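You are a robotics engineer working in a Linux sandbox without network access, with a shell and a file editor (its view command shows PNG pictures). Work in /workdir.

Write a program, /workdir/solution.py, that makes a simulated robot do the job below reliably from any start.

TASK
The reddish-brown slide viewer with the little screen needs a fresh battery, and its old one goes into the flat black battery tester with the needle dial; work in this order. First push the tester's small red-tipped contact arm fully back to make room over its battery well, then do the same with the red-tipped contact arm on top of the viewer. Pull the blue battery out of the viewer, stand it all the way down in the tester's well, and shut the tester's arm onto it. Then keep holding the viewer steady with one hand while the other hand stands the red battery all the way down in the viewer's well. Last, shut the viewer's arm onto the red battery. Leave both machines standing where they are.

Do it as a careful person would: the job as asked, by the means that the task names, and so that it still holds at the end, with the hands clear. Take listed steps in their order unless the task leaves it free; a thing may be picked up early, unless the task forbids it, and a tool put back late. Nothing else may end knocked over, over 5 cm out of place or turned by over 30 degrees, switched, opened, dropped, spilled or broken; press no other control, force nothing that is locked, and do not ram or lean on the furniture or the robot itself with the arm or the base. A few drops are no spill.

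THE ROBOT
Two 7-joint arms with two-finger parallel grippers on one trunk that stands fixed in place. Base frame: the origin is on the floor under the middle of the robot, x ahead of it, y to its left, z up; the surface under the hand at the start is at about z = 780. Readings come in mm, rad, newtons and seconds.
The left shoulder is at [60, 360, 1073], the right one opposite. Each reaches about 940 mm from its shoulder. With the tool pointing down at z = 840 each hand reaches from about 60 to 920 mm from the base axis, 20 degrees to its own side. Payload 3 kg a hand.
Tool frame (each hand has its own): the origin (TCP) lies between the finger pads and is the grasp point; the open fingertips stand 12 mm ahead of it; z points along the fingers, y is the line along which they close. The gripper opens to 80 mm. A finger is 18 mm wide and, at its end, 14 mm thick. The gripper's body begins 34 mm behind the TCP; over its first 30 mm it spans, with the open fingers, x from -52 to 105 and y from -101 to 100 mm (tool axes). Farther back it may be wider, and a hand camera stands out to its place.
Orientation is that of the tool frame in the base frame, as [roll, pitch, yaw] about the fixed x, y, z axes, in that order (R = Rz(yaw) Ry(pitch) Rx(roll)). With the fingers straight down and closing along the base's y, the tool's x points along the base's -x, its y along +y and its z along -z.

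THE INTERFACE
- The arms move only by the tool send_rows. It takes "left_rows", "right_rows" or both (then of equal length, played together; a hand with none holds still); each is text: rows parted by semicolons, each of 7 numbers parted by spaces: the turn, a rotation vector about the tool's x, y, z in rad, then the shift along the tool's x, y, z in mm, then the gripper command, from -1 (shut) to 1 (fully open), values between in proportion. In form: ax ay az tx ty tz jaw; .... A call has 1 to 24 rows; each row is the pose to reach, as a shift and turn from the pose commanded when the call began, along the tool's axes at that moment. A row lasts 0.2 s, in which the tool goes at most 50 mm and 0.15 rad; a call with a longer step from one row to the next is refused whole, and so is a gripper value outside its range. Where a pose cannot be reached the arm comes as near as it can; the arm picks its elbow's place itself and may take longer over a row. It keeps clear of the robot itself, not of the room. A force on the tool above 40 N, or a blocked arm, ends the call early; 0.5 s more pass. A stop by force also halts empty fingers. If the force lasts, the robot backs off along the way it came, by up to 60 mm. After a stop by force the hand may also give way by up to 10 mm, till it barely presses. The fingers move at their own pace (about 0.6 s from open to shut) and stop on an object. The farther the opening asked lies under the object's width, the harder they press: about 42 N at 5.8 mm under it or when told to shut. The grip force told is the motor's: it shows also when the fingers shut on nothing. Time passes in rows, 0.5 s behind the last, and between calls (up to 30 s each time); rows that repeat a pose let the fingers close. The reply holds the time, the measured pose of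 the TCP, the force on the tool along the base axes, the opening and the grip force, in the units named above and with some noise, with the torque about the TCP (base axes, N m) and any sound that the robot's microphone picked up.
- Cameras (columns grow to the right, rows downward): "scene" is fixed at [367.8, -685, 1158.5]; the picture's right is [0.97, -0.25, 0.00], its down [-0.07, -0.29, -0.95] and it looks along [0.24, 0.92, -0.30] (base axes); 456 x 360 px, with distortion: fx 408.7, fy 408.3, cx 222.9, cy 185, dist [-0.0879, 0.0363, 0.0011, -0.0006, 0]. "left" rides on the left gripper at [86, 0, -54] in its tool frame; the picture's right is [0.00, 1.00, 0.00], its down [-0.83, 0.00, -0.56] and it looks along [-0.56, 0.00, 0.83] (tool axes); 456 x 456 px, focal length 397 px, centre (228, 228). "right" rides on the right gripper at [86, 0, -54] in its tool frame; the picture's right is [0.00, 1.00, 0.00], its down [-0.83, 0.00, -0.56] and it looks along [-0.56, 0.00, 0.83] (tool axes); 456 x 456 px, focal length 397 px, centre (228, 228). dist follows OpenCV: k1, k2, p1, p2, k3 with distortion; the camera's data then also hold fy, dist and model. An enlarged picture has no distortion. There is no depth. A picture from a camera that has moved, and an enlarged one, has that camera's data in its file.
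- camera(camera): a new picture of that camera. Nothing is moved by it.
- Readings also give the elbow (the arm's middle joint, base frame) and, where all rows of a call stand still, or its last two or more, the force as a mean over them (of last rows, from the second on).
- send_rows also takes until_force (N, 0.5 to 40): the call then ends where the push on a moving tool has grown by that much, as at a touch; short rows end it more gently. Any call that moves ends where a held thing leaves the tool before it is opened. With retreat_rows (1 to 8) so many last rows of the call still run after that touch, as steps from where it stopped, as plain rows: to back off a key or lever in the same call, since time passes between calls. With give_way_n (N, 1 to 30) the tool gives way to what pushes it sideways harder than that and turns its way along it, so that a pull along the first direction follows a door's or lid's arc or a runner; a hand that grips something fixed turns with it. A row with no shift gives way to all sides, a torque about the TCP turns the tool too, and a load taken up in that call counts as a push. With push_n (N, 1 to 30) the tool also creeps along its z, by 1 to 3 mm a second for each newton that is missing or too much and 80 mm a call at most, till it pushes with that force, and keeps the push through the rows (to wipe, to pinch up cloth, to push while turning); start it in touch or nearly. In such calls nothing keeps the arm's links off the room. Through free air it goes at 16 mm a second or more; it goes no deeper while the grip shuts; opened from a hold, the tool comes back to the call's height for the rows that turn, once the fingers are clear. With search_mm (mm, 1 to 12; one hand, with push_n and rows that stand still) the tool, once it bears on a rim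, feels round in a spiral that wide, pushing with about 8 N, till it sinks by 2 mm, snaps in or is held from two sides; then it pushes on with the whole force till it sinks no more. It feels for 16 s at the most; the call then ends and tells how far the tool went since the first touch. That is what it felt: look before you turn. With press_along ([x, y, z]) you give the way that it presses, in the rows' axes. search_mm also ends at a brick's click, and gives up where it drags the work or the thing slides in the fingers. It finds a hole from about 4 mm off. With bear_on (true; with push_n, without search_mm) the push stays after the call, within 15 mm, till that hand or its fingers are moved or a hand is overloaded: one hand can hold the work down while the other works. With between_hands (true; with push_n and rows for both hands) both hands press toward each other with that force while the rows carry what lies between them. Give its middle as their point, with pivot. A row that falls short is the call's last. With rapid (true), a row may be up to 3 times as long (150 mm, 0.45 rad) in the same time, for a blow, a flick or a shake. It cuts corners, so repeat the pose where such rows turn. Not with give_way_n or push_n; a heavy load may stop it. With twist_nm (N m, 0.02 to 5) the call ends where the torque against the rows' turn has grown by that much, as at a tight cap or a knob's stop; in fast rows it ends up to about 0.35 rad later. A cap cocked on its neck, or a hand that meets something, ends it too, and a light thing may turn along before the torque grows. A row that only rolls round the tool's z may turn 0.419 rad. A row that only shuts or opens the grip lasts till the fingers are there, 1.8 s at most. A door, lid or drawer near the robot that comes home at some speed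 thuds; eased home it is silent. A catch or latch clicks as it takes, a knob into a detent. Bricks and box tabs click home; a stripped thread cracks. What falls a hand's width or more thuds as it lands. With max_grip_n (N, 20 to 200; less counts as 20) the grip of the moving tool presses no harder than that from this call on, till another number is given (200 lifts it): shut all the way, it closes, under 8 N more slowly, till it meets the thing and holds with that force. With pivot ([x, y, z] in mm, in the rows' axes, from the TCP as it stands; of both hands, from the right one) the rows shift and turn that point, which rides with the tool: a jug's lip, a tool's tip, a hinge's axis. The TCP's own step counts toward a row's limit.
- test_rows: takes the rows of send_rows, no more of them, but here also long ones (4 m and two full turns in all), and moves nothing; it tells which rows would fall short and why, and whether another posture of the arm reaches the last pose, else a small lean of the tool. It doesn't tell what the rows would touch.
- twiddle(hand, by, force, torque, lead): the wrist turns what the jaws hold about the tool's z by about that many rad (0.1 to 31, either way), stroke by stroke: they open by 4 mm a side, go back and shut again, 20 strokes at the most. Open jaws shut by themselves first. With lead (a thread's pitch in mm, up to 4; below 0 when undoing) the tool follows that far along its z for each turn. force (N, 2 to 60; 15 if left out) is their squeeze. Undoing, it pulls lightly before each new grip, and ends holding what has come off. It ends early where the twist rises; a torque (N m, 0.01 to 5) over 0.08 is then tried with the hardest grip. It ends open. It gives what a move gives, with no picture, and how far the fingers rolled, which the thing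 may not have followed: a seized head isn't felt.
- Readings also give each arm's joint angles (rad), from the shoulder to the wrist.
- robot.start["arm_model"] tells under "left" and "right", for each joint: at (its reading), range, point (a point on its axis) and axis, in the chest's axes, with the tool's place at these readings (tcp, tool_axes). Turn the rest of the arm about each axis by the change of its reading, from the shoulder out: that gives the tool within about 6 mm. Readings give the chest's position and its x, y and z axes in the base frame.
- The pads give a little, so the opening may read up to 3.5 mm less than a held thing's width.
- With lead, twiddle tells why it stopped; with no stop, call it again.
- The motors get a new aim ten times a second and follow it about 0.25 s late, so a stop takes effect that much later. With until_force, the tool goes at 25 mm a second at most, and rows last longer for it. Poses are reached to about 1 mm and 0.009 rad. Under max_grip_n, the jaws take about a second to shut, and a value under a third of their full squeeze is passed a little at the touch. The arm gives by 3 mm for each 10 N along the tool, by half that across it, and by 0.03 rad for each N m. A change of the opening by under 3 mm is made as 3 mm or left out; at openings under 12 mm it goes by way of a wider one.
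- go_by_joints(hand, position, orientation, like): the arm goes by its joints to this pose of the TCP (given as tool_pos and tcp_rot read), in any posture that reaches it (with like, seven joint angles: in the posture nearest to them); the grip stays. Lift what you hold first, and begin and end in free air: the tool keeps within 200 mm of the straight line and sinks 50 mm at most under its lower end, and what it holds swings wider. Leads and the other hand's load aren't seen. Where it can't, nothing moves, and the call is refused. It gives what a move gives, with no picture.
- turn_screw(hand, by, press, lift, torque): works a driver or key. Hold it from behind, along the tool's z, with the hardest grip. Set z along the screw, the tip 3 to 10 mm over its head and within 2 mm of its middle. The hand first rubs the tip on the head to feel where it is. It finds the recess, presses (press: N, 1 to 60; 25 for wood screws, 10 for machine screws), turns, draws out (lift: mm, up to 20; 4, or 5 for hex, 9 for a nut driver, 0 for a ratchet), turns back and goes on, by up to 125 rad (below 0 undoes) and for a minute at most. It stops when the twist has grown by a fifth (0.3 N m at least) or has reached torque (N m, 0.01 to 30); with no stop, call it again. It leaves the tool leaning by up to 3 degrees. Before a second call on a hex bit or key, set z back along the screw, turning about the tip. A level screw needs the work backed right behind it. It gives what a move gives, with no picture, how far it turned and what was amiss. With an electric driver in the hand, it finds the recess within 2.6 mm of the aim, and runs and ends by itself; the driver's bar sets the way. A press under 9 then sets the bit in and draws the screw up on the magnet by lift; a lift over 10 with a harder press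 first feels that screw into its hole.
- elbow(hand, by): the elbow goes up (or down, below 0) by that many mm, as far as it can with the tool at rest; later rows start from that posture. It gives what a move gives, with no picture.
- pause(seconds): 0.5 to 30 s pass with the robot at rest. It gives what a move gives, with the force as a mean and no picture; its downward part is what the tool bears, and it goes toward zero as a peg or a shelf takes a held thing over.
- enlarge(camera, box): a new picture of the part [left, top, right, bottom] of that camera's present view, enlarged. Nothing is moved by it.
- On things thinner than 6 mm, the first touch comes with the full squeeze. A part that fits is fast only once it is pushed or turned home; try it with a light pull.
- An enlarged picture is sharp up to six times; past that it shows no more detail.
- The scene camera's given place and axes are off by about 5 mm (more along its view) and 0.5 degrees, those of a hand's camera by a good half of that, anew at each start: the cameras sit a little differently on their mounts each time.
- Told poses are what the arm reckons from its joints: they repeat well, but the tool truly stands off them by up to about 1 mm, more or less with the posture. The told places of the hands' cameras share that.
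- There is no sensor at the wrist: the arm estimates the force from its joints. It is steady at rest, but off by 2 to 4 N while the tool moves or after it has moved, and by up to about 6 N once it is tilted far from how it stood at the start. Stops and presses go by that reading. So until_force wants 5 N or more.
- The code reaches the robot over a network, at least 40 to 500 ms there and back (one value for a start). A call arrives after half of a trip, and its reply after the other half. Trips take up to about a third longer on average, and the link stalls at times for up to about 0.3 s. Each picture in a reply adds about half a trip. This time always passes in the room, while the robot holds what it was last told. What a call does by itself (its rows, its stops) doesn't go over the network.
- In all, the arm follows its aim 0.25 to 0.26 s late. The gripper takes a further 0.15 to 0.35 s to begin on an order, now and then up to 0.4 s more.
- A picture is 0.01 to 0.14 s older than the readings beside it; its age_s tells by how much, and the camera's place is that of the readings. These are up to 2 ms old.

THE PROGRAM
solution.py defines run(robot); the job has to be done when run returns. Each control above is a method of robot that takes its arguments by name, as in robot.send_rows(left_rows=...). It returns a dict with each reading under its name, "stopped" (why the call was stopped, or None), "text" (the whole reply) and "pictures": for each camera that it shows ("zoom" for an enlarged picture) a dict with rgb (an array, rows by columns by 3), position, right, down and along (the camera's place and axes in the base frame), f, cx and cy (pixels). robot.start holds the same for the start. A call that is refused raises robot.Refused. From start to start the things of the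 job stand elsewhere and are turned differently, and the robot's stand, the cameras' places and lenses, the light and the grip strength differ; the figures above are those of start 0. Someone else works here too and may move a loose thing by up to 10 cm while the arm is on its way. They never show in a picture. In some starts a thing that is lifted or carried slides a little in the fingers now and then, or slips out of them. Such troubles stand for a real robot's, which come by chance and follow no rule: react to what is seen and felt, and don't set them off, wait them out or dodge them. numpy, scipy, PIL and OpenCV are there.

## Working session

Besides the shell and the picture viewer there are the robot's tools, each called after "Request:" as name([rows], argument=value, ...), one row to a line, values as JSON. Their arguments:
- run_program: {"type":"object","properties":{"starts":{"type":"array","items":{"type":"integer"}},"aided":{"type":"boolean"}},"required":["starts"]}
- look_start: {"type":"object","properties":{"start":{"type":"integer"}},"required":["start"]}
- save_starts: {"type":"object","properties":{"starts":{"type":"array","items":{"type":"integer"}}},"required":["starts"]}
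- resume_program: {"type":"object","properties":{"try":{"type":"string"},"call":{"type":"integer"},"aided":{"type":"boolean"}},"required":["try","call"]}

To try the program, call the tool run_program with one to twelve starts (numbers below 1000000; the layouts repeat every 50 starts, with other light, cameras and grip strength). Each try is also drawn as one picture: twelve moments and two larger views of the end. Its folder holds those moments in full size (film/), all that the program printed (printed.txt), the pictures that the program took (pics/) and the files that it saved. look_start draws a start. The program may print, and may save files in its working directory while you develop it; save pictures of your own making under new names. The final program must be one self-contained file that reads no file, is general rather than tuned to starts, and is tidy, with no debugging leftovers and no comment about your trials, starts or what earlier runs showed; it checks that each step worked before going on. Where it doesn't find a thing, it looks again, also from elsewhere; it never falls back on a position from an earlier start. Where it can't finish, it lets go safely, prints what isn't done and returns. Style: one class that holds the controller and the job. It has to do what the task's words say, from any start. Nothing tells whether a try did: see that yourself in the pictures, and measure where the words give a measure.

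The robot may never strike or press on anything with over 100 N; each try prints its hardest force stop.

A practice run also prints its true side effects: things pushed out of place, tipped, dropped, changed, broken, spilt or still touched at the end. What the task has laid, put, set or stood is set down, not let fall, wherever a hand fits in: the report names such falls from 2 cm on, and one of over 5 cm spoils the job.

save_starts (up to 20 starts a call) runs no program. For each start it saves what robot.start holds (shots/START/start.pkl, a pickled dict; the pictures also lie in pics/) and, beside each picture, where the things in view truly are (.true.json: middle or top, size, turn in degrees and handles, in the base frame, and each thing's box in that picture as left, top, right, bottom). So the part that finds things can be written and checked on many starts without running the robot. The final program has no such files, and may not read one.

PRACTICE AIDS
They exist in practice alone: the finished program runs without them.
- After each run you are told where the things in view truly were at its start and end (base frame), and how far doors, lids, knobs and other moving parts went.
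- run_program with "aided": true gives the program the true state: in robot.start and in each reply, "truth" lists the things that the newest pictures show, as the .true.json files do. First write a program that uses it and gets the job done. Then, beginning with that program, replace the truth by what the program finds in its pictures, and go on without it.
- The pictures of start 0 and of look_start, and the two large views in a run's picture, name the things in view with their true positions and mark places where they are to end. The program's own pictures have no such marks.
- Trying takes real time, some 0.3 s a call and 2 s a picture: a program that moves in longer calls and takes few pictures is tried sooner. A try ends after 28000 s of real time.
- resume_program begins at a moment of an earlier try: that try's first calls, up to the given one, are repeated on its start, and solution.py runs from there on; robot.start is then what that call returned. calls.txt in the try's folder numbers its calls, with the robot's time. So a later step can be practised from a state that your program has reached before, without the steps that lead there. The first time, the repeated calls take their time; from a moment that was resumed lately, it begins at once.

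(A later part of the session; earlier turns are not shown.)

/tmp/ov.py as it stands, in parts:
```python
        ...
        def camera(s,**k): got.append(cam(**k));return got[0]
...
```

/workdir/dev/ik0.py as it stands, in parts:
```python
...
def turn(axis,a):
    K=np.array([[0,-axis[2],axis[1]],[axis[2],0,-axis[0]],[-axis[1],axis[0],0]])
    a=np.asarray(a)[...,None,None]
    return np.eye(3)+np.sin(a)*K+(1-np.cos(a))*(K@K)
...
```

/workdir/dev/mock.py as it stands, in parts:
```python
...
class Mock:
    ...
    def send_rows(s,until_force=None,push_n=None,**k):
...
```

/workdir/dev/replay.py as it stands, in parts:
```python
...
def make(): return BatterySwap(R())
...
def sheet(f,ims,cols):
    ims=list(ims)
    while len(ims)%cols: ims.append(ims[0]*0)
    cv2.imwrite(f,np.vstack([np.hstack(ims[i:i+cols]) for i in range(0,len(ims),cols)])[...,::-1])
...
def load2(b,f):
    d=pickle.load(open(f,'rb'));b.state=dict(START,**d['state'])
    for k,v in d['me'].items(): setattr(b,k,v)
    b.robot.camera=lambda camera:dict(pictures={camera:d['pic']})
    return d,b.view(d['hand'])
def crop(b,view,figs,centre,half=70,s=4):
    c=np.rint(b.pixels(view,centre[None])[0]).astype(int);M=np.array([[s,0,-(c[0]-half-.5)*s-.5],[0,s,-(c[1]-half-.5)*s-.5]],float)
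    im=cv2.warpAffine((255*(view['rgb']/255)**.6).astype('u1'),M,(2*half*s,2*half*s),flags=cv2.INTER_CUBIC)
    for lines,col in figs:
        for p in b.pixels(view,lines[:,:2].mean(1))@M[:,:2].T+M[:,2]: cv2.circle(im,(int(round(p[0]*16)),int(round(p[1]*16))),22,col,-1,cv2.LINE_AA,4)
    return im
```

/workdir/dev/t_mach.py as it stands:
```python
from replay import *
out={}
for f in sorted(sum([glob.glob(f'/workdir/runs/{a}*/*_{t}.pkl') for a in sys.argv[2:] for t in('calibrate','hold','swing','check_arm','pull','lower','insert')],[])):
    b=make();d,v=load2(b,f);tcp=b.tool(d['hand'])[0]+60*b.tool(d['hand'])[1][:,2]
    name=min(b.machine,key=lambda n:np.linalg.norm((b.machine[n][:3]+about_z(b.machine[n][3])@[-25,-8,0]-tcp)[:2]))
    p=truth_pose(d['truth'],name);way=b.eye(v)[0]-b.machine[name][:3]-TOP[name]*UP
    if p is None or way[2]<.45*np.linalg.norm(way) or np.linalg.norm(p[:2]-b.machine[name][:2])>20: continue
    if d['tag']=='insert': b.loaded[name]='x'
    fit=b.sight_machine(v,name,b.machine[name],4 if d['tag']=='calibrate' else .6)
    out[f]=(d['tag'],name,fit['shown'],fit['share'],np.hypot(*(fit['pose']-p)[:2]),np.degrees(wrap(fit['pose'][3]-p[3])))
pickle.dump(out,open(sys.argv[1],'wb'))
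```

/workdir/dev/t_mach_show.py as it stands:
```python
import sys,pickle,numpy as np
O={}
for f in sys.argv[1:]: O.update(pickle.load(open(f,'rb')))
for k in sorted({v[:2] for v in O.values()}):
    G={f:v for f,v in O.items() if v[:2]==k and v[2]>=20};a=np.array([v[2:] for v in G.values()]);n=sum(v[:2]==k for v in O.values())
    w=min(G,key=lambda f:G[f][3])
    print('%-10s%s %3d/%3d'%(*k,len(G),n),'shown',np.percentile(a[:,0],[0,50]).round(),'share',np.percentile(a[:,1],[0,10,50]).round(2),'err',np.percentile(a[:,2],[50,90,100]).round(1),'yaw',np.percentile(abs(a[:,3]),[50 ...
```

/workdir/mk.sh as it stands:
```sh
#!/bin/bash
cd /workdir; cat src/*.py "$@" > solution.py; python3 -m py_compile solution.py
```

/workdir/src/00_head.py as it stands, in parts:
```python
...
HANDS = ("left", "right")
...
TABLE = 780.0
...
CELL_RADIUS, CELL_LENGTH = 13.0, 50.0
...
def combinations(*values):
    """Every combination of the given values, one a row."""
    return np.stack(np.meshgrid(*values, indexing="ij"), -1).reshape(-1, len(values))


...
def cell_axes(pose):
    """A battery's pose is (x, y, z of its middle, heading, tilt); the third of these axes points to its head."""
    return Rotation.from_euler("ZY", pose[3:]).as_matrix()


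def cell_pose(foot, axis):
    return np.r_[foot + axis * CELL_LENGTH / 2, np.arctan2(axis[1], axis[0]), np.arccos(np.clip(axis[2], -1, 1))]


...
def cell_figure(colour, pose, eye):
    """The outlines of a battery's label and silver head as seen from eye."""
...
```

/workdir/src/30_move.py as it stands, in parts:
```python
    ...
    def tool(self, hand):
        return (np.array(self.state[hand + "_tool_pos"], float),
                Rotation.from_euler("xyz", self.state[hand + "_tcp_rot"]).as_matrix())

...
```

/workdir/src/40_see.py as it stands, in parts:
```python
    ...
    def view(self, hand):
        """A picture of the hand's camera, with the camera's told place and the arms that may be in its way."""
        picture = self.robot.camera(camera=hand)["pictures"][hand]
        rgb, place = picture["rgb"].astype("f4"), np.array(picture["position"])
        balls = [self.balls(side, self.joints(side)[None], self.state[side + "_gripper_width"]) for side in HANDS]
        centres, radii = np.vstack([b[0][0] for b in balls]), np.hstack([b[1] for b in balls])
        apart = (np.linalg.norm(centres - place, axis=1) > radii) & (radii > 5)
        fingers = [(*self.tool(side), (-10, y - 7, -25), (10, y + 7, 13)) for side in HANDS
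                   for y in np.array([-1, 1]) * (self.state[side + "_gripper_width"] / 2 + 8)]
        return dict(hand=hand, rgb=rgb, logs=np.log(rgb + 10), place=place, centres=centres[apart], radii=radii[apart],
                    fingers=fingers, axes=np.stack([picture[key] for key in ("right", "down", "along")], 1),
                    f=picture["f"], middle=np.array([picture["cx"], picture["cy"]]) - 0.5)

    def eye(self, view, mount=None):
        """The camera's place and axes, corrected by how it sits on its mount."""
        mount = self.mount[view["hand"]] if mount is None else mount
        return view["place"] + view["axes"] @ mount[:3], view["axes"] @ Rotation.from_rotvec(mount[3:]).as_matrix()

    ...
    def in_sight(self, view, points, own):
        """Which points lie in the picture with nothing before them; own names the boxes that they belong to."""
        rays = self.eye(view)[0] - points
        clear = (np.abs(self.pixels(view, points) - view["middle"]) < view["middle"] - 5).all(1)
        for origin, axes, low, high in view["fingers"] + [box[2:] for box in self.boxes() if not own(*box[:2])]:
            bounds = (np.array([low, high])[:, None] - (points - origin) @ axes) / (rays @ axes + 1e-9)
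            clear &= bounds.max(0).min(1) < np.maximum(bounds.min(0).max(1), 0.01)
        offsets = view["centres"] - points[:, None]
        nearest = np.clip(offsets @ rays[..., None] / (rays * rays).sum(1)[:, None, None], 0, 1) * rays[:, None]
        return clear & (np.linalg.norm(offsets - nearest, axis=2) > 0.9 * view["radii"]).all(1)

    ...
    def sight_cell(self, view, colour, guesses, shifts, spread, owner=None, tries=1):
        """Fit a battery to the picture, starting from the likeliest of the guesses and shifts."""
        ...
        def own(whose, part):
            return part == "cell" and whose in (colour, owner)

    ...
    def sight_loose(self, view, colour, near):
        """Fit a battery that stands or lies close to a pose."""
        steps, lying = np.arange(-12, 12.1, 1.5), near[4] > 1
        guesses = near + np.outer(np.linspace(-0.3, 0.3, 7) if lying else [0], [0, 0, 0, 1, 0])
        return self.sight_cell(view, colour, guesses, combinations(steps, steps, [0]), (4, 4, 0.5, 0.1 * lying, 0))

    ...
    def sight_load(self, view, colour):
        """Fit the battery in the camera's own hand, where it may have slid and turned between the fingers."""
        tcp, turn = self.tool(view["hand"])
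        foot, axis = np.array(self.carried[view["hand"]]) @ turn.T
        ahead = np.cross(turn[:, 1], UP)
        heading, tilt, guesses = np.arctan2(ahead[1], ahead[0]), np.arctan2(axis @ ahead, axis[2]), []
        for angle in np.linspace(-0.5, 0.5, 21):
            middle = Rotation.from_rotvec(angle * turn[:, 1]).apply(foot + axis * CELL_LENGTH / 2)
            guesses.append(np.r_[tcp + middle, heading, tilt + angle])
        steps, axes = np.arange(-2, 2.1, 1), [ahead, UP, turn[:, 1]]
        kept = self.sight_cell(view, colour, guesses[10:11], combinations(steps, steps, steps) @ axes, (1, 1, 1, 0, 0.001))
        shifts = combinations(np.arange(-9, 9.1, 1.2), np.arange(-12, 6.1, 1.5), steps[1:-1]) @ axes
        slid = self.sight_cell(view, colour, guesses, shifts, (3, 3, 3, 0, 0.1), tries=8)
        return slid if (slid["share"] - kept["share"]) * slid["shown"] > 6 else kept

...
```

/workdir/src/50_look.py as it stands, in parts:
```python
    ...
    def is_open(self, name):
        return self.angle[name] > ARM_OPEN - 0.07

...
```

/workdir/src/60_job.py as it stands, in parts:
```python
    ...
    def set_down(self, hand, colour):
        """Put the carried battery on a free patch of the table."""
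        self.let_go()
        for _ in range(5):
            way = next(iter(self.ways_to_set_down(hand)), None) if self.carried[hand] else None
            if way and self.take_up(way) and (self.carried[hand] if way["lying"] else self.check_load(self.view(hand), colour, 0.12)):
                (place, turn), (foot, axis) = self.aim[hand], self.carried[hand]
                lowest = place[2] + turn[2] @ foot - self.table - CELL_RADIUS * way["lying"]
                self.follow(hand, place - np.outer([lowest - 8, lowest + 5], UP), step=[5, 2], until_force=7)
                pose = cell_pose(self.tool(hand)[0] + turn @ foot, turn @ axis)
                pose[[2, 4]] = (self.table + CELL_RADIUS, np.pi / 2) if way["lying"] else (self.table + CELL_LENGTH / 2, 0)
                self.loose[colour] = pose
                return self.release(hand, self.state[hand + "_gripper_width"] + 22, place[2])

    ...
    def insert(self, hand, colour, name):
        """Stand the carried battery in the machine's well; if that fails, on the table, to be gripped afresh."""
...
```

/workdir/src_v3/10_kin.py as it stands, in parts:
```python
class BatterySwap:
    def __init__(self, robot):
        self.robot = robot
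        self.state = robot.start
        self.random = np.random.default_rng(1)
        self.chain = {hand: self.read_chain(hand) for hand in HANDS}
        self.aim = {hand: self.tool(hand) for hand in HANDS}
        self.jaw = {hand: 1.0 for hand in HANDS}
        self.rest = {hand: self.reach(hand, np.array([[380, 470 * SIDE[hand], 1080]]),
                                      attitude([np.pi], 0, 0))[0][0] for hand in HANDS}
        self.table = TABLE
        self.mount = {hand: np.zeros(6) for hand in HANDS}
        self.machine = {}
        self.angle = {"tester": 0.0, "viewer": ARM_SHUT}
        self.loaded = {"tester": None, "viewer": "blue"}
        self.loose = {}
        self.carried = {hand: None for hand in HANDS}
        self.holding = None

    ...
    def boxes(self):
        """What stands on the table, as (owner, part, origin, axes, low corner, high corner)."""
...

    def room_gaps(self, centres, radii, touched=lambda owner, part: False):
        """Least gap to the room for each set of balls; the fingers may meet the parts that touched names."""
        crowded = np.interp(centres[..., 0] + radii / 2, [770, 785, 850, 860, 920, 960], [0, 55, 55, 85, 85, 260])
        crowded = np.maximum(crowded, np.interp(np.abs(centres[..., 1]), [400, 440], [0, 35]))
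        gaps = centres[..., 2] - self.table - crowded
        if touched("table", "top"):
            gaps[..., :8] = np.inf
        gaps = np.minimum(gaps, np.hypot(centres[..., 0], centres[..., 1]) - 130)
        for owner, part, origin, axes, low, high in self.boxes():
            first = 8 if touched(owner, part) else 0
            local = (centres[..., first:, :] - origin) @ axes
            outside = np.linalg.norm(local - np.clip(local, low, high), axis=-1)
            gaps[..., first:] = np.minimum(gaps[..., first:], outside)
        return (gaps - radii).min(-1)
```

```bash
cd /workdir && python3 - <<'EOF'
def sub(f,a,b):
    s=open(f).read();assert s.count(a)==1,(f,a,s.count(a));open(f,'w').write(s.replace(a,b))
sub('src/40_see.py','''        fingers = [(*self.tool(side), (-10, y - 7, -25), (10, y + 7, 13)) for side in HANDS
                   for y in np.array([-1, 1]) * (self.state[side + "_gripper_width"] / 2 + 8)]
''','')
sub('src/40_see.py','''                    fingers=fingers, axes=np.stack''','''                    boxes=self.hand_boxes("left") + self.hand_boxes("right"),
                    axes=np.stack''')
sub('src/40_see.py','''        for origin, axes, low, high in view["fingers"] + [box[2:] for box in self.boxes() if not own(*box[:2])]:
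            bounds = (np.array([low, high])[:, None] - (points - origin) @ axes) / (rays @ axes + 1e-9)
            clear &= bounds.max(0).min(1) < np.maximum(bounds.min(0).max(1), 0.01)
''','''        for owner, part, origin, axes, low, high in view["boxes"] + self.boxes():
            if not own(owner, part):
                bounds = (np.array([low, high])[:, None] - (points - origin) @ axes) / (rays @ axes + 1e-9)
                clear &= bounds.max(0).min(1) < np.maximum(bounds.min(0).max(1), 0.01)
''')
sub('src/40_see.py','''        kept = self.sight_cell(view, colour, guesses[10:11], combinations(steps, steps, steps) @ axes, (1, 1, 1, 0, 0.001))
''','''        shifts = combinations(steps, steps, steps) @ axes
        kept = self.sight_cell(view, colour, guesses[10:11], shifts, (1, 1, 1, 0, 0.001), view["hand"])
''')
sub('src/40_see.py','(3, 3, 3, 0, 0.1), tries=8)','(3, 3, 3, 0, 0.1), view["hand"], tries=8)')
sub('src/10_kin.py','''    def room_gaps(self''','''    def hand_boxes(self, hand):
        """The hand's fingers and their load, in the same form."""
        (tcp, turn), half = self.tool(hand), self.state[hand + "_gripper_width"] / 2
        found = [(hand, "finger", tcp, turn, (-10, y - 7, -25), (10, y + 7, 13)) for y in (-half - 8, half + 8)]
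        if self.carried[hand]:
            foot, axis = np.array(self.carried[hand]) @ turn.T
            found.append((hand, "cell", tcp + foot, cell_axes(cell_pose(foot, axis)), (-13, -13, 0), (13, 13, CELL_LENGTH)))
        return found

    def room_gaps(self''')
EOF
cat > dev/t_cells.py <<'EOF'
from replay import *
rows=[]
for f in sorted(sum([glob.glob(f'/workdir/runs/{a}*/*_{t}.pkl') for a in sys.argv[2:] for t in('lower','pick','set_down')],[])):
    b=make();d,v=load2(b,f);h=d['hand'];c='red' if b.loaded['tester'] else 'blue'
    if d['tag']=='pick': fit=b.sight_loose(v,c,b.loose[c])
    elif b.carried[h]: fit=b.sight_load(v,c)
    else: continue
    B=[t for t in d['truth'] if t['name']=='battery'];t=min(B,key=lambda t:np.linalg.norm(t['centre']-fit['pose'][:3]))
    rows.append((d['tag'][:4]+c,fit['shown'],fit['share'],np.linalg.norm(t['centre']-fit['pose'][:3]),abs(abs(np.degrees(fit['pose'][4]))-t['tilt']),f[-30:]))
for k in sorted({r[0] for r in rows}):
    G=[r for r in rows if r[0]==k];a=np.array([r[1:5] for r in G]);print(k,len(G),*[np.percentile(a[:,i],[0,10,50,90,100]).round(2) for i in range(4)],max(G,key=lambda r:r[4])[5])
EOF
export OMP_NUM_THREADS=1; cd dev; python3 t_cells.py x 014 022 > /tmp/old.txt; cd ..; ./mk.sh;cd dev; (python3 t_mach.py /tmp/m0.pkl 014 022 & python3 t_cells.py x 014 022 > /tmp/new.txt; wait); python3 t_mach_show.py /tmp/m0.pkl | grep lower; cat /tmp/old.txt /tmp/new.txt
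```

```text
lower     tester  73/ 73 shown [ 63. 128.] share [0.88 0.95 0.99] err [0.9 1.5 2.2] yaw [0.3 0.7] ns/022_start79/20_left_lower
lower     viewer  59/ 59 shown [28. 62.] share [0.85 0.9  0.95] err [1.1 2.  2.3] yaw [0.3 1. ] ns/014_start78/39_left_lower
loweblue 78 [21.   29.7  57.   59.   63.91] [0.41 0.52 0.68 0.91 0.98] [0.21 0.53 1.11 2.17 7.04] [0.   0.01 0.2  0.92 5.82] 014_start87/26_right_lower.pkl
lowered 62 [25.   34.1  56.99 59.9  62.  ] [0.55 0.61 0.74 0.87 0.95] [0.36 0.82 1.57 2.53 4.64] [0.   0.01 0.11 0.9  5.08] 14_start112/34_right_lower.pkl
pickblue 9 [36.   50.13 68.   68.   68.  ] [0.68 0.68 0.74 0.82 0.85] [0.93 0.95 1.42 1.54 1.88] [0. 0. 0. 0. 0.] /014_start68/27_right_pick.pkl
pickred 92 [ 0.   56.06 68.   68.   68.  ] [0.   0.7  0.81 0.88 1.  ] [ 0.2   0.47  1.07  2.18 89.12] [0. 0. 0. 0. 0.] 014_start112/28_right_pick.pkl
set_blue 1 [57.92 57.92 57.92 57.92 57.92] [0.53 0.53 0.53 0.53 0.53] [2.15 2.15 2.15 2.15 2.15] [0.88 0.88 0.88 0.88 0.88] 4_start87/19_left_set_down.pkl
set_red 1 [55.02 55.02 55.02 55.02 55.02] [0.78 0.78 0.78 0.78 0.78] [2.34 2.34 2.34 2.34 2.34] [0.28 0.28 0.28 0.28 0.28] 4_start78/34_left_set_down.pkl
loweblue 78 [21.   29.7  57.   59.   63.91] [0.41 0.52 0.68 0.91 0.98] [0.21 0.53 1.11 2.17 7.04] [0.   0.01 0.2  0.92 5.82] 014_start87/26_right_lower.pkl
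lowered 62 [25.   34.1  56.99 59.9  62.  ] [0.55 0.61 0.74 0.87 0.95] [0.36 0.82 1.57 2.53 4.64] [0.   0.01 0.11 0.9  5.08] 14_start112/34_right_lower.pkl
pickblue 9 [36.   50.13 68.   68.   68.  ] [0.68 0.68 0.74 0.82 0.85] [0.93 0.95 1.42 1.54 1.88] [0. 0. 0. 0. 0.] /014_start68/27_right_pick.pkl
pickred 92 [ 0.   56.06 68.   68.   68.  ] [0.   0.7  0.81 0.88 1.  ] [ 0.2   0.47  1.07  2.18 89.12] [0. 0. 0. 0. 0.] 014_start112/28_right_pick.pkl
set_blue 1 [57.92 57.92 57.92 57.92 57.92] [0.53 0.53 0.53 0.53 0.53] [2.15 2.15 2.15 2.15 2.15] [0.88 0.88 0.88 0.88 0.88] 4_start87/19_left_set_down.pkl
set_red 1 [55.02 55.02 55.02 55.02 55.02] [0.78 0.78 0.78 0.78 0.78] [2.34 2.34 2.34 2.34 2.34] [0.28 0.28 0.28 0.28 0.28] 4_start78/34_left_set_down.pkl
```

```bash
cd /workdir && export OMP_NUM_THREADS=1 && cat > /tmp/t1.py <<'EOF'
import sys;sys.path.insert(0,'/workdir/dev')
from replay import *
ims=[]
def g(s,n): return glob.glob(f'/workdir/runs/014_start{s}/{n:02d}_*.pkl')[0]
for s,n,c in((87,23,'blue'),(87,24,'blue'),(87,25,'blue'),(87,26,'blue'),(112,33,'red'),(112,34,'red')):
    b=make();d,v=load2(b,g(s,n));h=d['hand'];fit=b.sight_load(v,c);tcp,T=b.tool(h)
    t=min([t for t in d['truth'] if t['name']=='battery'],key=lambda t:np.linalg.norm(t['centre']-fit['pose'][:3]))
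    print(s,n,'prior tilt %.1f'%np.degrees(np.arccos(T[2]@b.carried[h][1])),'fit %.0f %.2f tilt %.1f'%(fit['shown'],fit['share'],np.degrees(fit['pose'][4])),'true',t['tilt'],(fit['pose'][:3]-t['centre']).round(1))
    L=cell_figure(c,fit['pose'],b.eye(v)[0])[fit['mask']]
    ims.append(crop(b,v,[(L[fit['trust']>.3],(0,255,0)),(L[fit['trust']<=.3],(255,0,255))],fit['pose'][:3],100,2))
sheet('/tmp/a.png',ims,3)
EOF
python3 /tmp/t1.py; grep -E "#3[2-6] " runs/014_start112/log.txt | cut -c1-150
```

```text
87 23 prior tilt 0.2 fit 57 0.65 tilt 0.2 true 1 [ 1.  -0.1  0.1]
87 24 prior tilt 0.2 fit 58 0.55 tilt 0.2 true 1 [ 1.4 -0.3  0.6]
87 25 prior tilt 5.8 fit 57 0.64 tilt 0.7 true 1 [0.9 0.5 0.3]
87 26 prior tilt 0.2 fit 59 0.55 tilt -0.2 true 6 [ 6.2  1.  -2.7]
112 33 prior tilt 0.1 fit 58 0.82 tilt -0.1 true 0 [-0.1  0.1 -0.4]
112 34 prior tilt 1.7 fit 56 0.68 tilt 5.1 true 0 [-3.6  1.4 -2.6]
  218  405 120    = sight_machine #32 viewer fit(104 0.81 [679.0 -164.0 779.0 0.615]) ERR -1.0 -0.0 -1.0 yaw 0.2
  218  406 120    = sight_load #32 red -> fit(58 0.64 [678.3 -162.1 935.0 2.593 -0.002]) ERR 0.3 -0.1 -2.0 tilt -0.1 TRUE 0
  222  418 122    = sight_load #33 red -> fit(54 0.83 [680.4 -164.9 886.1 2.591 -0.030]) ERR 1.4 -0.9 -0.9 tilt -1.7 TRUE 0
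  226  431 125    = sight_machine #34 viewer fit(104 0.82 [680.9 -166.2 779.0 0.629]) ERR -1.1 0.8 -1.0 yaw 0.0
  226  431 125    = sight_load #34 red -> fit(56 0.69 [675.9 -161.5 932.8 2.591 0.062]) ERR -2.1 0.5 -3.2 tilt 3.5 TRUE 0
  228  438 127    = sight_machine #35 viewer fit(104 0.84 [681.3 -166.3 779.0 0.630]) ERR -0.7 0.7 -1.0 yaw 0.1
  228  438 127    = sight_load #35 red -> fit(56 0.74 [681.0 -165.7 933.8 2.456 -0.003]) ERR -2.0 1.3 -3.2 tilt -0.2 TRUE 4
  232  450 129    = sight_load #36 red -> fit(58 0.71 [681.2 -166.5 885.1 2.456 -0.003]) ERR -1.8 1.5 -2.9 tilt -0.2 TRUE 4
```

View /tmp/a.png

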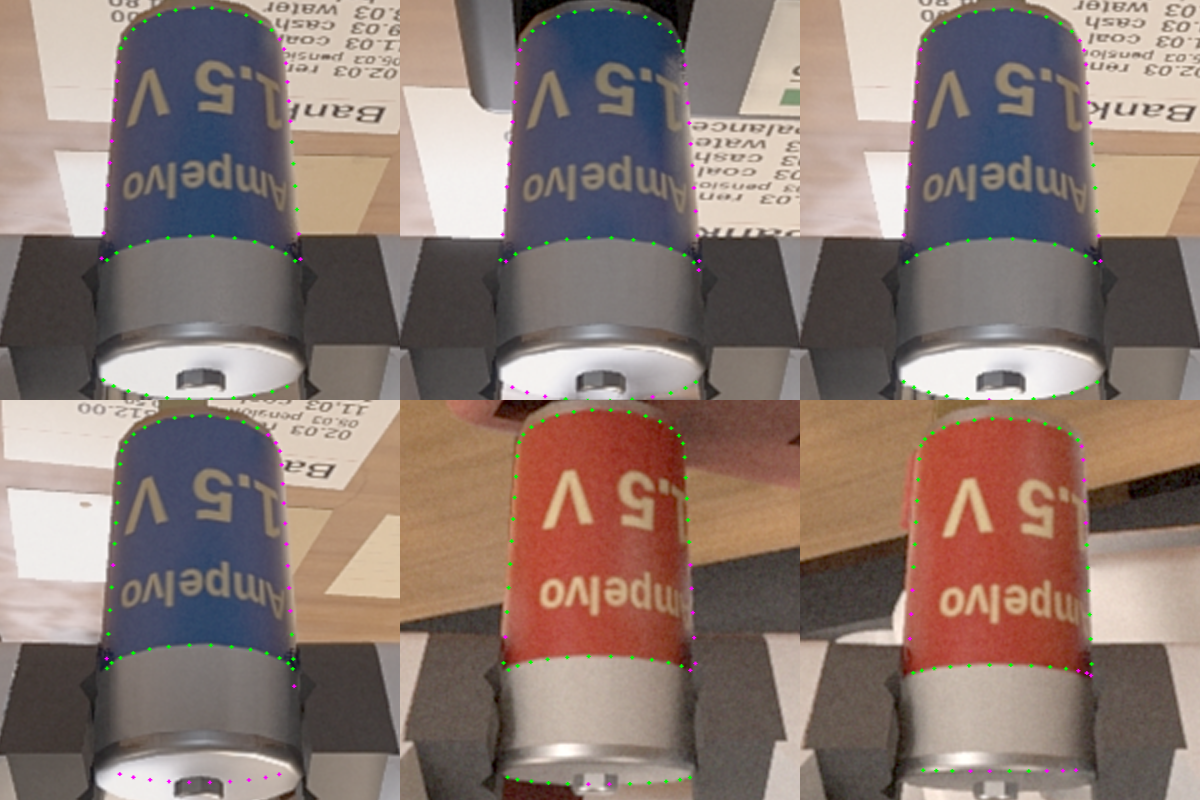

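```bash
cd /workdir && grep -A8 "> swing tester False" runs/022_start54/log.txt | cut -c1-170; ls runs/022_start54/2[0-6]*; grep -h -E "(STOP|SHORT) swing" runs/022*/log.txt runs/014*/log.txt | sed -E 's/.*(STOP|SHORT) swing.*\[[^ ]+ [^ ]+ ([^ ]+)\] F \[.*, (.*)\]/\1 \2 \3/' | awk '$2<0{printf "%s %.1f/%s  ", substr($1,1,2),$2,$3}'
```

```text
  133  268  73  > swing tester False
  133  269  73   = pair_up tester _ -> (way(right c0 lean0.25), way(left c9 lean1.33)) 
  133  269  73   > hold way(left c9 lean1.33)
  143  283  78    = sight_machine #22 tester fit(66 0.85 [584.9 141.8 779.9 -1.563]) ERR -0.1 0.8 -0.1 yaw 0.4
  147  288  80    STOP hold stopped in row 10 (left hand): the force on the tool changed by as much as was asked; the commanded pose now l short [-0.675 0.256 -5.158] F [
  149  292  81   < hold way(left c9 lean1.33) -> True 
  154  306  85   = sight_machine #23 tester fit(79 0.85 [585.9 140.4 779.9 -1.563]) ERR 0.9 -0.6 -0.1 yaw 0.5
  160  319  87   SHORT swing [-0.299 0.034 -5.989] F [-1.4, -4.2, 10.4]
  162  323  88   SHORT swing [0.540 0.549 5.734] F [1.0, -0.8, -0.6]
runs/022_start54/20_left_lower.pkl
runs/022_start54/21_left_insert.pkl
runs/022_start54/22_left_hold.pkl
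runs/022_start54/23_right_swing.pkl
runs/022_start54/24_right_check_arm.pkl
runs/022_start54/25_right_check_arm.pkl
runs/022_start54/26_left_pick.pkl
SH -5.8/11.9  SH -5.3/12.2  SH -6.0/10.4  SH -6.7/9.6  SH -5.6/10.9  SH -5.1/13.1  SH -5.9/11.3  SH -5.6/12.8  SH -5.3/9.9  SH -5.2/12.2  SH -5.9/9.3  SH -5.3/11.3  SH -6.3/8.0  ST -6.8/3.8  SH -5.6/12.3  SH -5.0/9.2  SH -5.8/9.1  SH -5.7/10.8  SH -6.2/11.6  SH -7.0/12.7  SH -6.0/9.7  ST -6.3/5.0  SH -5.3/9.4  ST -6.2/4.0  SH -5.2/8.8  ST -6.8/5.7  SH -1.3/1.4  SH -6.2/9.9  SH -6.2/8.6  SH -6.0/8.8  SH -5.3/11.7  SH -5.7/7.3  SH -6.5/8.6  SH -5.6/9.3  SH -6.1/9.7  SH -5.0/10.2  SH -5.5/9.7  SH -5.0/10.1  ST -6.3/3.4  SH -5.4/10.2  SH -5.9/10.3  ST -6.9/6.1  SH -5.1/12.0  SH -5.7/10.1  SH -5.5/8.2  SH -5.3/6.4  SH -5.4/10.7  
```

```bash
cd /workdir && cp solution.py /tmp/keep.py && cat > solution.py <<'EOF'
import numpy as np,re
from scipy.spatial.transform import Rotation as R
def run(robot):
    s=robot.start;T=R.from_euler('xyz',s['right_tcp_rot']).as_matrix()
    def move(d):
        r=robot.send_rows(right_rows=';'.join(['0 0 0 %.3f %.3f %.3f -1'%tuple(np.array(d)@T)]*2))
        t=robot.camera(camera='right')['truth'];t=t['things'] if isinstance(t,dict) else t
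        print(d,r['right_tool_pos'],r['right_wrist_force'],[x['now'] for x in t if x['name']=='tester contact arm'],re.findall(r'(?:sound|click|heard)[^\n]*',r['text']))
    for k in range(3):
        for _ in range(3 if k else 4): move([0,0,-1.5])
        n=6+4.5*k
        move([0,0,n]);move([0,0,-n])
    move([0,0,-1.5]);move([0,0,20])
EOF
```

```text
(no output)
```

Request:
resume_program(try="022_start54", call=86, aided=true)

```text
start 54: the program ran to its end; ended at 185 s after 36 calls; force stops 0; side effects: tester is still touched; picture: runs/023_start54/film.png
truly, at the start (base frame, mm): tester contact arm middle [577.0, 140.0, 846.0], turned to -0.0 degrees (shut 0.0, open 100.0); viewer contact arm middle [653.0, -28.0, 877.0], turned to 1.8 degrees (shut 0.0, open 100.0); battery middle [646.0, -24.0, 850.0], turned -118.0 degrees; tester well top [585.0, 140.0, 795.0], turned -90.0 degrees; slide viewer middle [643.0, -69.0, 827.0], turned 62.0 degrees; battery middle [514.0, 14.0, 805.0], turned -174.0 degrees; viewer battery well top [646.0, -25.0, 825.0], turned 62.0 degrees; test key middle [560.0, 202.0, 824.0], slid to -0.0 (shut 0.0, open 4.0); battery tester middle [580.0, 180.0, 812.0], turned -90.0 degrees; old statement middle [722.0, 160.0, 780.0], turned -92.0 degrees; book plate middle [722.0, 335.0, 780.0], turned -88.0 degrees; viewer switch middle [706.0, -58.0, 816.0], turned to 0.0 degrees (shut 0.0, open 60.0)
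truly, at the end (base frame, mm): tester contact arm middle [578.0, 141.0, 847.0], turned to 1.2 degrees (shut 0.0, open 100.0); viewer contact arm middle [622.0, -12.0, 903.0], turned to 100.0 degrees (shut 0.0, open 100.0); battery middle [585.0, 141.0, 820.0], turned 90.0 degrees; tester well top [585.0, 141.0, 795.0], turned -90.0 degrees; slide viewer middle [642.0, -69.0, 827.0], turned 63.0 degrees; battery middle [514.0, 14.0, 805.0], turned -174.0 degrees; viewer battery well top [646.0, -24.0, 825.0], turned 63.0 degrees; test key middle [560.0, 203.0, 824.0], slid to -0.0 (shut 0.0, open 4.0); battery tester middle [580.0, 181.0, 812.0], turned -90.0 degrees; old statement middle [722.0, 160.0, 780.0], turned -92.0 degrees; book plate middle [722.0, 335.0, 780.0], turned -88.0 degrees; viewer switch middle [706.0, -58.0, 816.0], turned to 0.0 degrees (shut 0.0, open 60.0); seed envelope middle [850.0, 160.0, 780.0], turned -89.0 degrees; record card middle [850.0, 335.0, 780.0], turned -90.0 degrees; letter scale middle [770.0, 530.0, 794.0], turned -95.0 degrees; rubber stamp middle [875.0, -120.0, 819.0], turned -90.0 degrees
truly, parts that move: tester contact arm turns from 0 (shut) to 100 (open) degrees: -0 at the start, -0 to 100 on the way, 1.2 at the end; viewer contact arm turns from 0 (shut) to 100 (open) degrees: 1.8 at the start, 1.8 to 100 on the way, 100 at the end; test key slides from 0 (shut) to 4 (open) mm: -0 at the start, -0 to -0 on the way, -0 at the end; viewer switch turns from 0 (shut) to 60 (open) degrees: 0 at the start, 0 to 0 on the way, 0 at the end
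[0, 0, -1.5] [587.5, 140.9, 870.6] [1.5, -0.3, 1.1] [6.0] []
[0, 0, -1.5] [587.6, 141.4, 868.5] [1.4, 1.4, -0.4] [6.0] []
[0, 0, -1.5] [587.3, 140.9, 867.8] [1.1, 0.1, 0.1] [6.0] []
[0, 0, -1.5] [588.0, 141.0, 866.4] [1.1, 1.1, 2.8] [5.3] []
[0, 0, 6.0] [587.6, 140.9, 871.7] [1.2, -1.1, -0.1] [6.0] []
[0, 0, -6.0] [587.2, 140.8, 866.6] [-0.3, -1.0, 1.3] [5.5] []
[0, 0, -1.5] [587.5, 141.3, 865.8] [-0.2, 0.0, 4.2] [4.7] []
[0, 0, -1.5] [587.4, 141.3, 865.4] [-1.9, -0.3, 5.0] [4.2] []
[0, 0, -1.5] [587.2, 141.1, 863.8] [-5.5, -3.4, 5.9] [1.5] []
[0, 0, 10.5] [588.1, 140.7, 871.6] [-0.5, 0.0, 1.5] [1.2] []
[0, 0, -10.5] [587.2, 140.6, 863.7] [-2.6, -2.5, 4.8] [1.1] []
[0, 0, -1.5] [587.2, 140.6, 863.4] [-3.6, -4.5, 8.2] [1.0] []
[0, 0, -1.5] [587.4, 140.8, 863.0] [-4.3, -5.2, 10.1] [0.9] []
[0, 0, -1.5] [587.4, 140.8, 862.6] [-5.4, -6.7, 13.7] [0.8] []
[0, 0, 15.0] [587.8, 141.4, 871.3] [2.0, 0.8, 1.7] [1.2] []
[0, 0, -15.0] [587.9, 141.3, 862.8] [-3.2, -4.7, 12.2] [0.8] ['heard: click']
[0, 0, -1.5] [587.9, 141.3, 862.5] [-3.2, -5.3, 13.9] [0.8] []
[0, 0, 20] [587.4, 141.3, 874.7] [0.2, 1.1, 1.2] [1.2] []
```

```bash
cd /workdir && cat runs/023_start54/printed.txt
```

```text
[0, 0, -1.5] [587.5, 140.9, 870.6] [1.5, -0.3, 1.1] [6.0] []
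[0, 0, -1.5] [587.6, 141.4, 868.5] [1.4, 1.4, -0.4] [6.0] []
[0, 0, -1.5] [587.3, 140.9, 867.8] [1.1, 0.1, 0.1] [6.0] []
[0, 0, -1.5] [588.0, 141.0, 866.4] [1.1, 1.1, 2.8] [5.3] []
[0, 0, 6.0] [587.6, 140.9, 871.7] [1.2, -1.1, -0.1] [6.0] []
[0, 0, -6.0] [587.2, 140.8, 866.6] [-0.3, -1.0, 1.3] [5.5] []
[0, 0, -1.5] [587.5, 141.3, 865.8] [-0.2, 0.0, 4.2] [4.7] []
[0, 0, -1.5] [587.4, 141.3, 865.4] [-1.9, -0.3, 5.0] [4.2] []
[0, 0, -1.5] [587.2, 141.1, 863.8] [-5.5, -3.4, 5.9] [1.5] []
[0, 0, 10.5] [588.1, 140.7, 871.6] [-0.5, 0.0, 1.5] [1.2] []
[0, 0, -10.5] [587.2, 140.6, 863.7] [-2.6, -2.5, 4.8] [1.1] []
[0, 0, -1.5] [587.2, 140.6, 863.4] [-3.6, -4.5, 8.2] [1.0] []
[0, 0, -1.5] [587.4, 140.8, 863.0] [-4.3, -5.2, 10.1] [0.9] []
[0, 0, -1.5] [587.4, 140.8, 862.6] [-5.4, -6.7, 13.7] [0.8] []
[0, 0, 15.0] [587.8, 141.4, 871.3] [2.0, 0.8, 1.7] [1.2] []
[0, 0, -15.0] [587.9, 141.3, 862.8] [-3.2, -4.7, 12.2] [0.8] ['heard: click']
[0, 0, -1.5] [587.9, 141.3, 862.5] [-3.2, -5.3, 13.9] [0.8] []
[0, 0, 20] [587.4, 141.3, 874.7] [0.2, 1.1, 1.2] [1.2] []
```

```bash
cd /workdir && python3 - <<'EOF'
import glob,re
for f in glob.glob('src/*.py'):
    s=open(f).read()
    s=s.replace('        self.table = TABLE\n','').replace('self.table','TABLE')
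    s=s.replace('ARM_OPEN - 0.07','ARM_OPEN - 0.045')
    open(f,'w').write(s)
EOF
./mk.sh; awk 'length>120{print FILENAME":"FNR": "length}' src/*.py; python3 -m pyflakes solution.py; python3 -m pycodestyle --max-line-length=120 solution.py | head -5; for n in $(grep -oE "^[A-Z_, ]+ =" src/00_head.py | tr -d '=,'); do c=$(grep -cw $n solution.py); [ $c -lt 2 ] && echo unused $n; done; for n in $(grep -oE "def [a-z_]+" solution.py | cut -c5-); do c=$(grep -cw $n solution.py); [ $c -lt 2 ] && echo unused $n; done
```

```text
src/00_head.py:35: 122
src/00_head.py:152: 121
src/00_head.py:164: 124
src/10_kin.py:58: 121
src/10_kin.py:79: 121
src/10_kin.py:84: 124
src/10_kin.py:127: 124
src/20_plan.py:39: 134
src/20_plan.py:62: 124
src/20_plan.py:120: 123
src/20_plan.py:127: 122
src/20_plan.py:128: 125
src/20_plan.py:141: 123
src/30_move.py:62: 121
src/30_move.py:113: 122
src/30_move.py:140: 123
src/40_see.py:46: 123
src/40_see.py:53: 121
src/40_see.py:64: 127
src/40_see.py:80: 130
src/40_see.py:170: 133
src/40_see.py:238: 122
src/50_look.py:4: 123
src/60_job.py:76: 122
src/60_job.py:111: 134
src/60_job.py:121: 123
unused __init__
unused run
python3.13: No module named pyflakes
python3.13: No module named pycodestyle
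```

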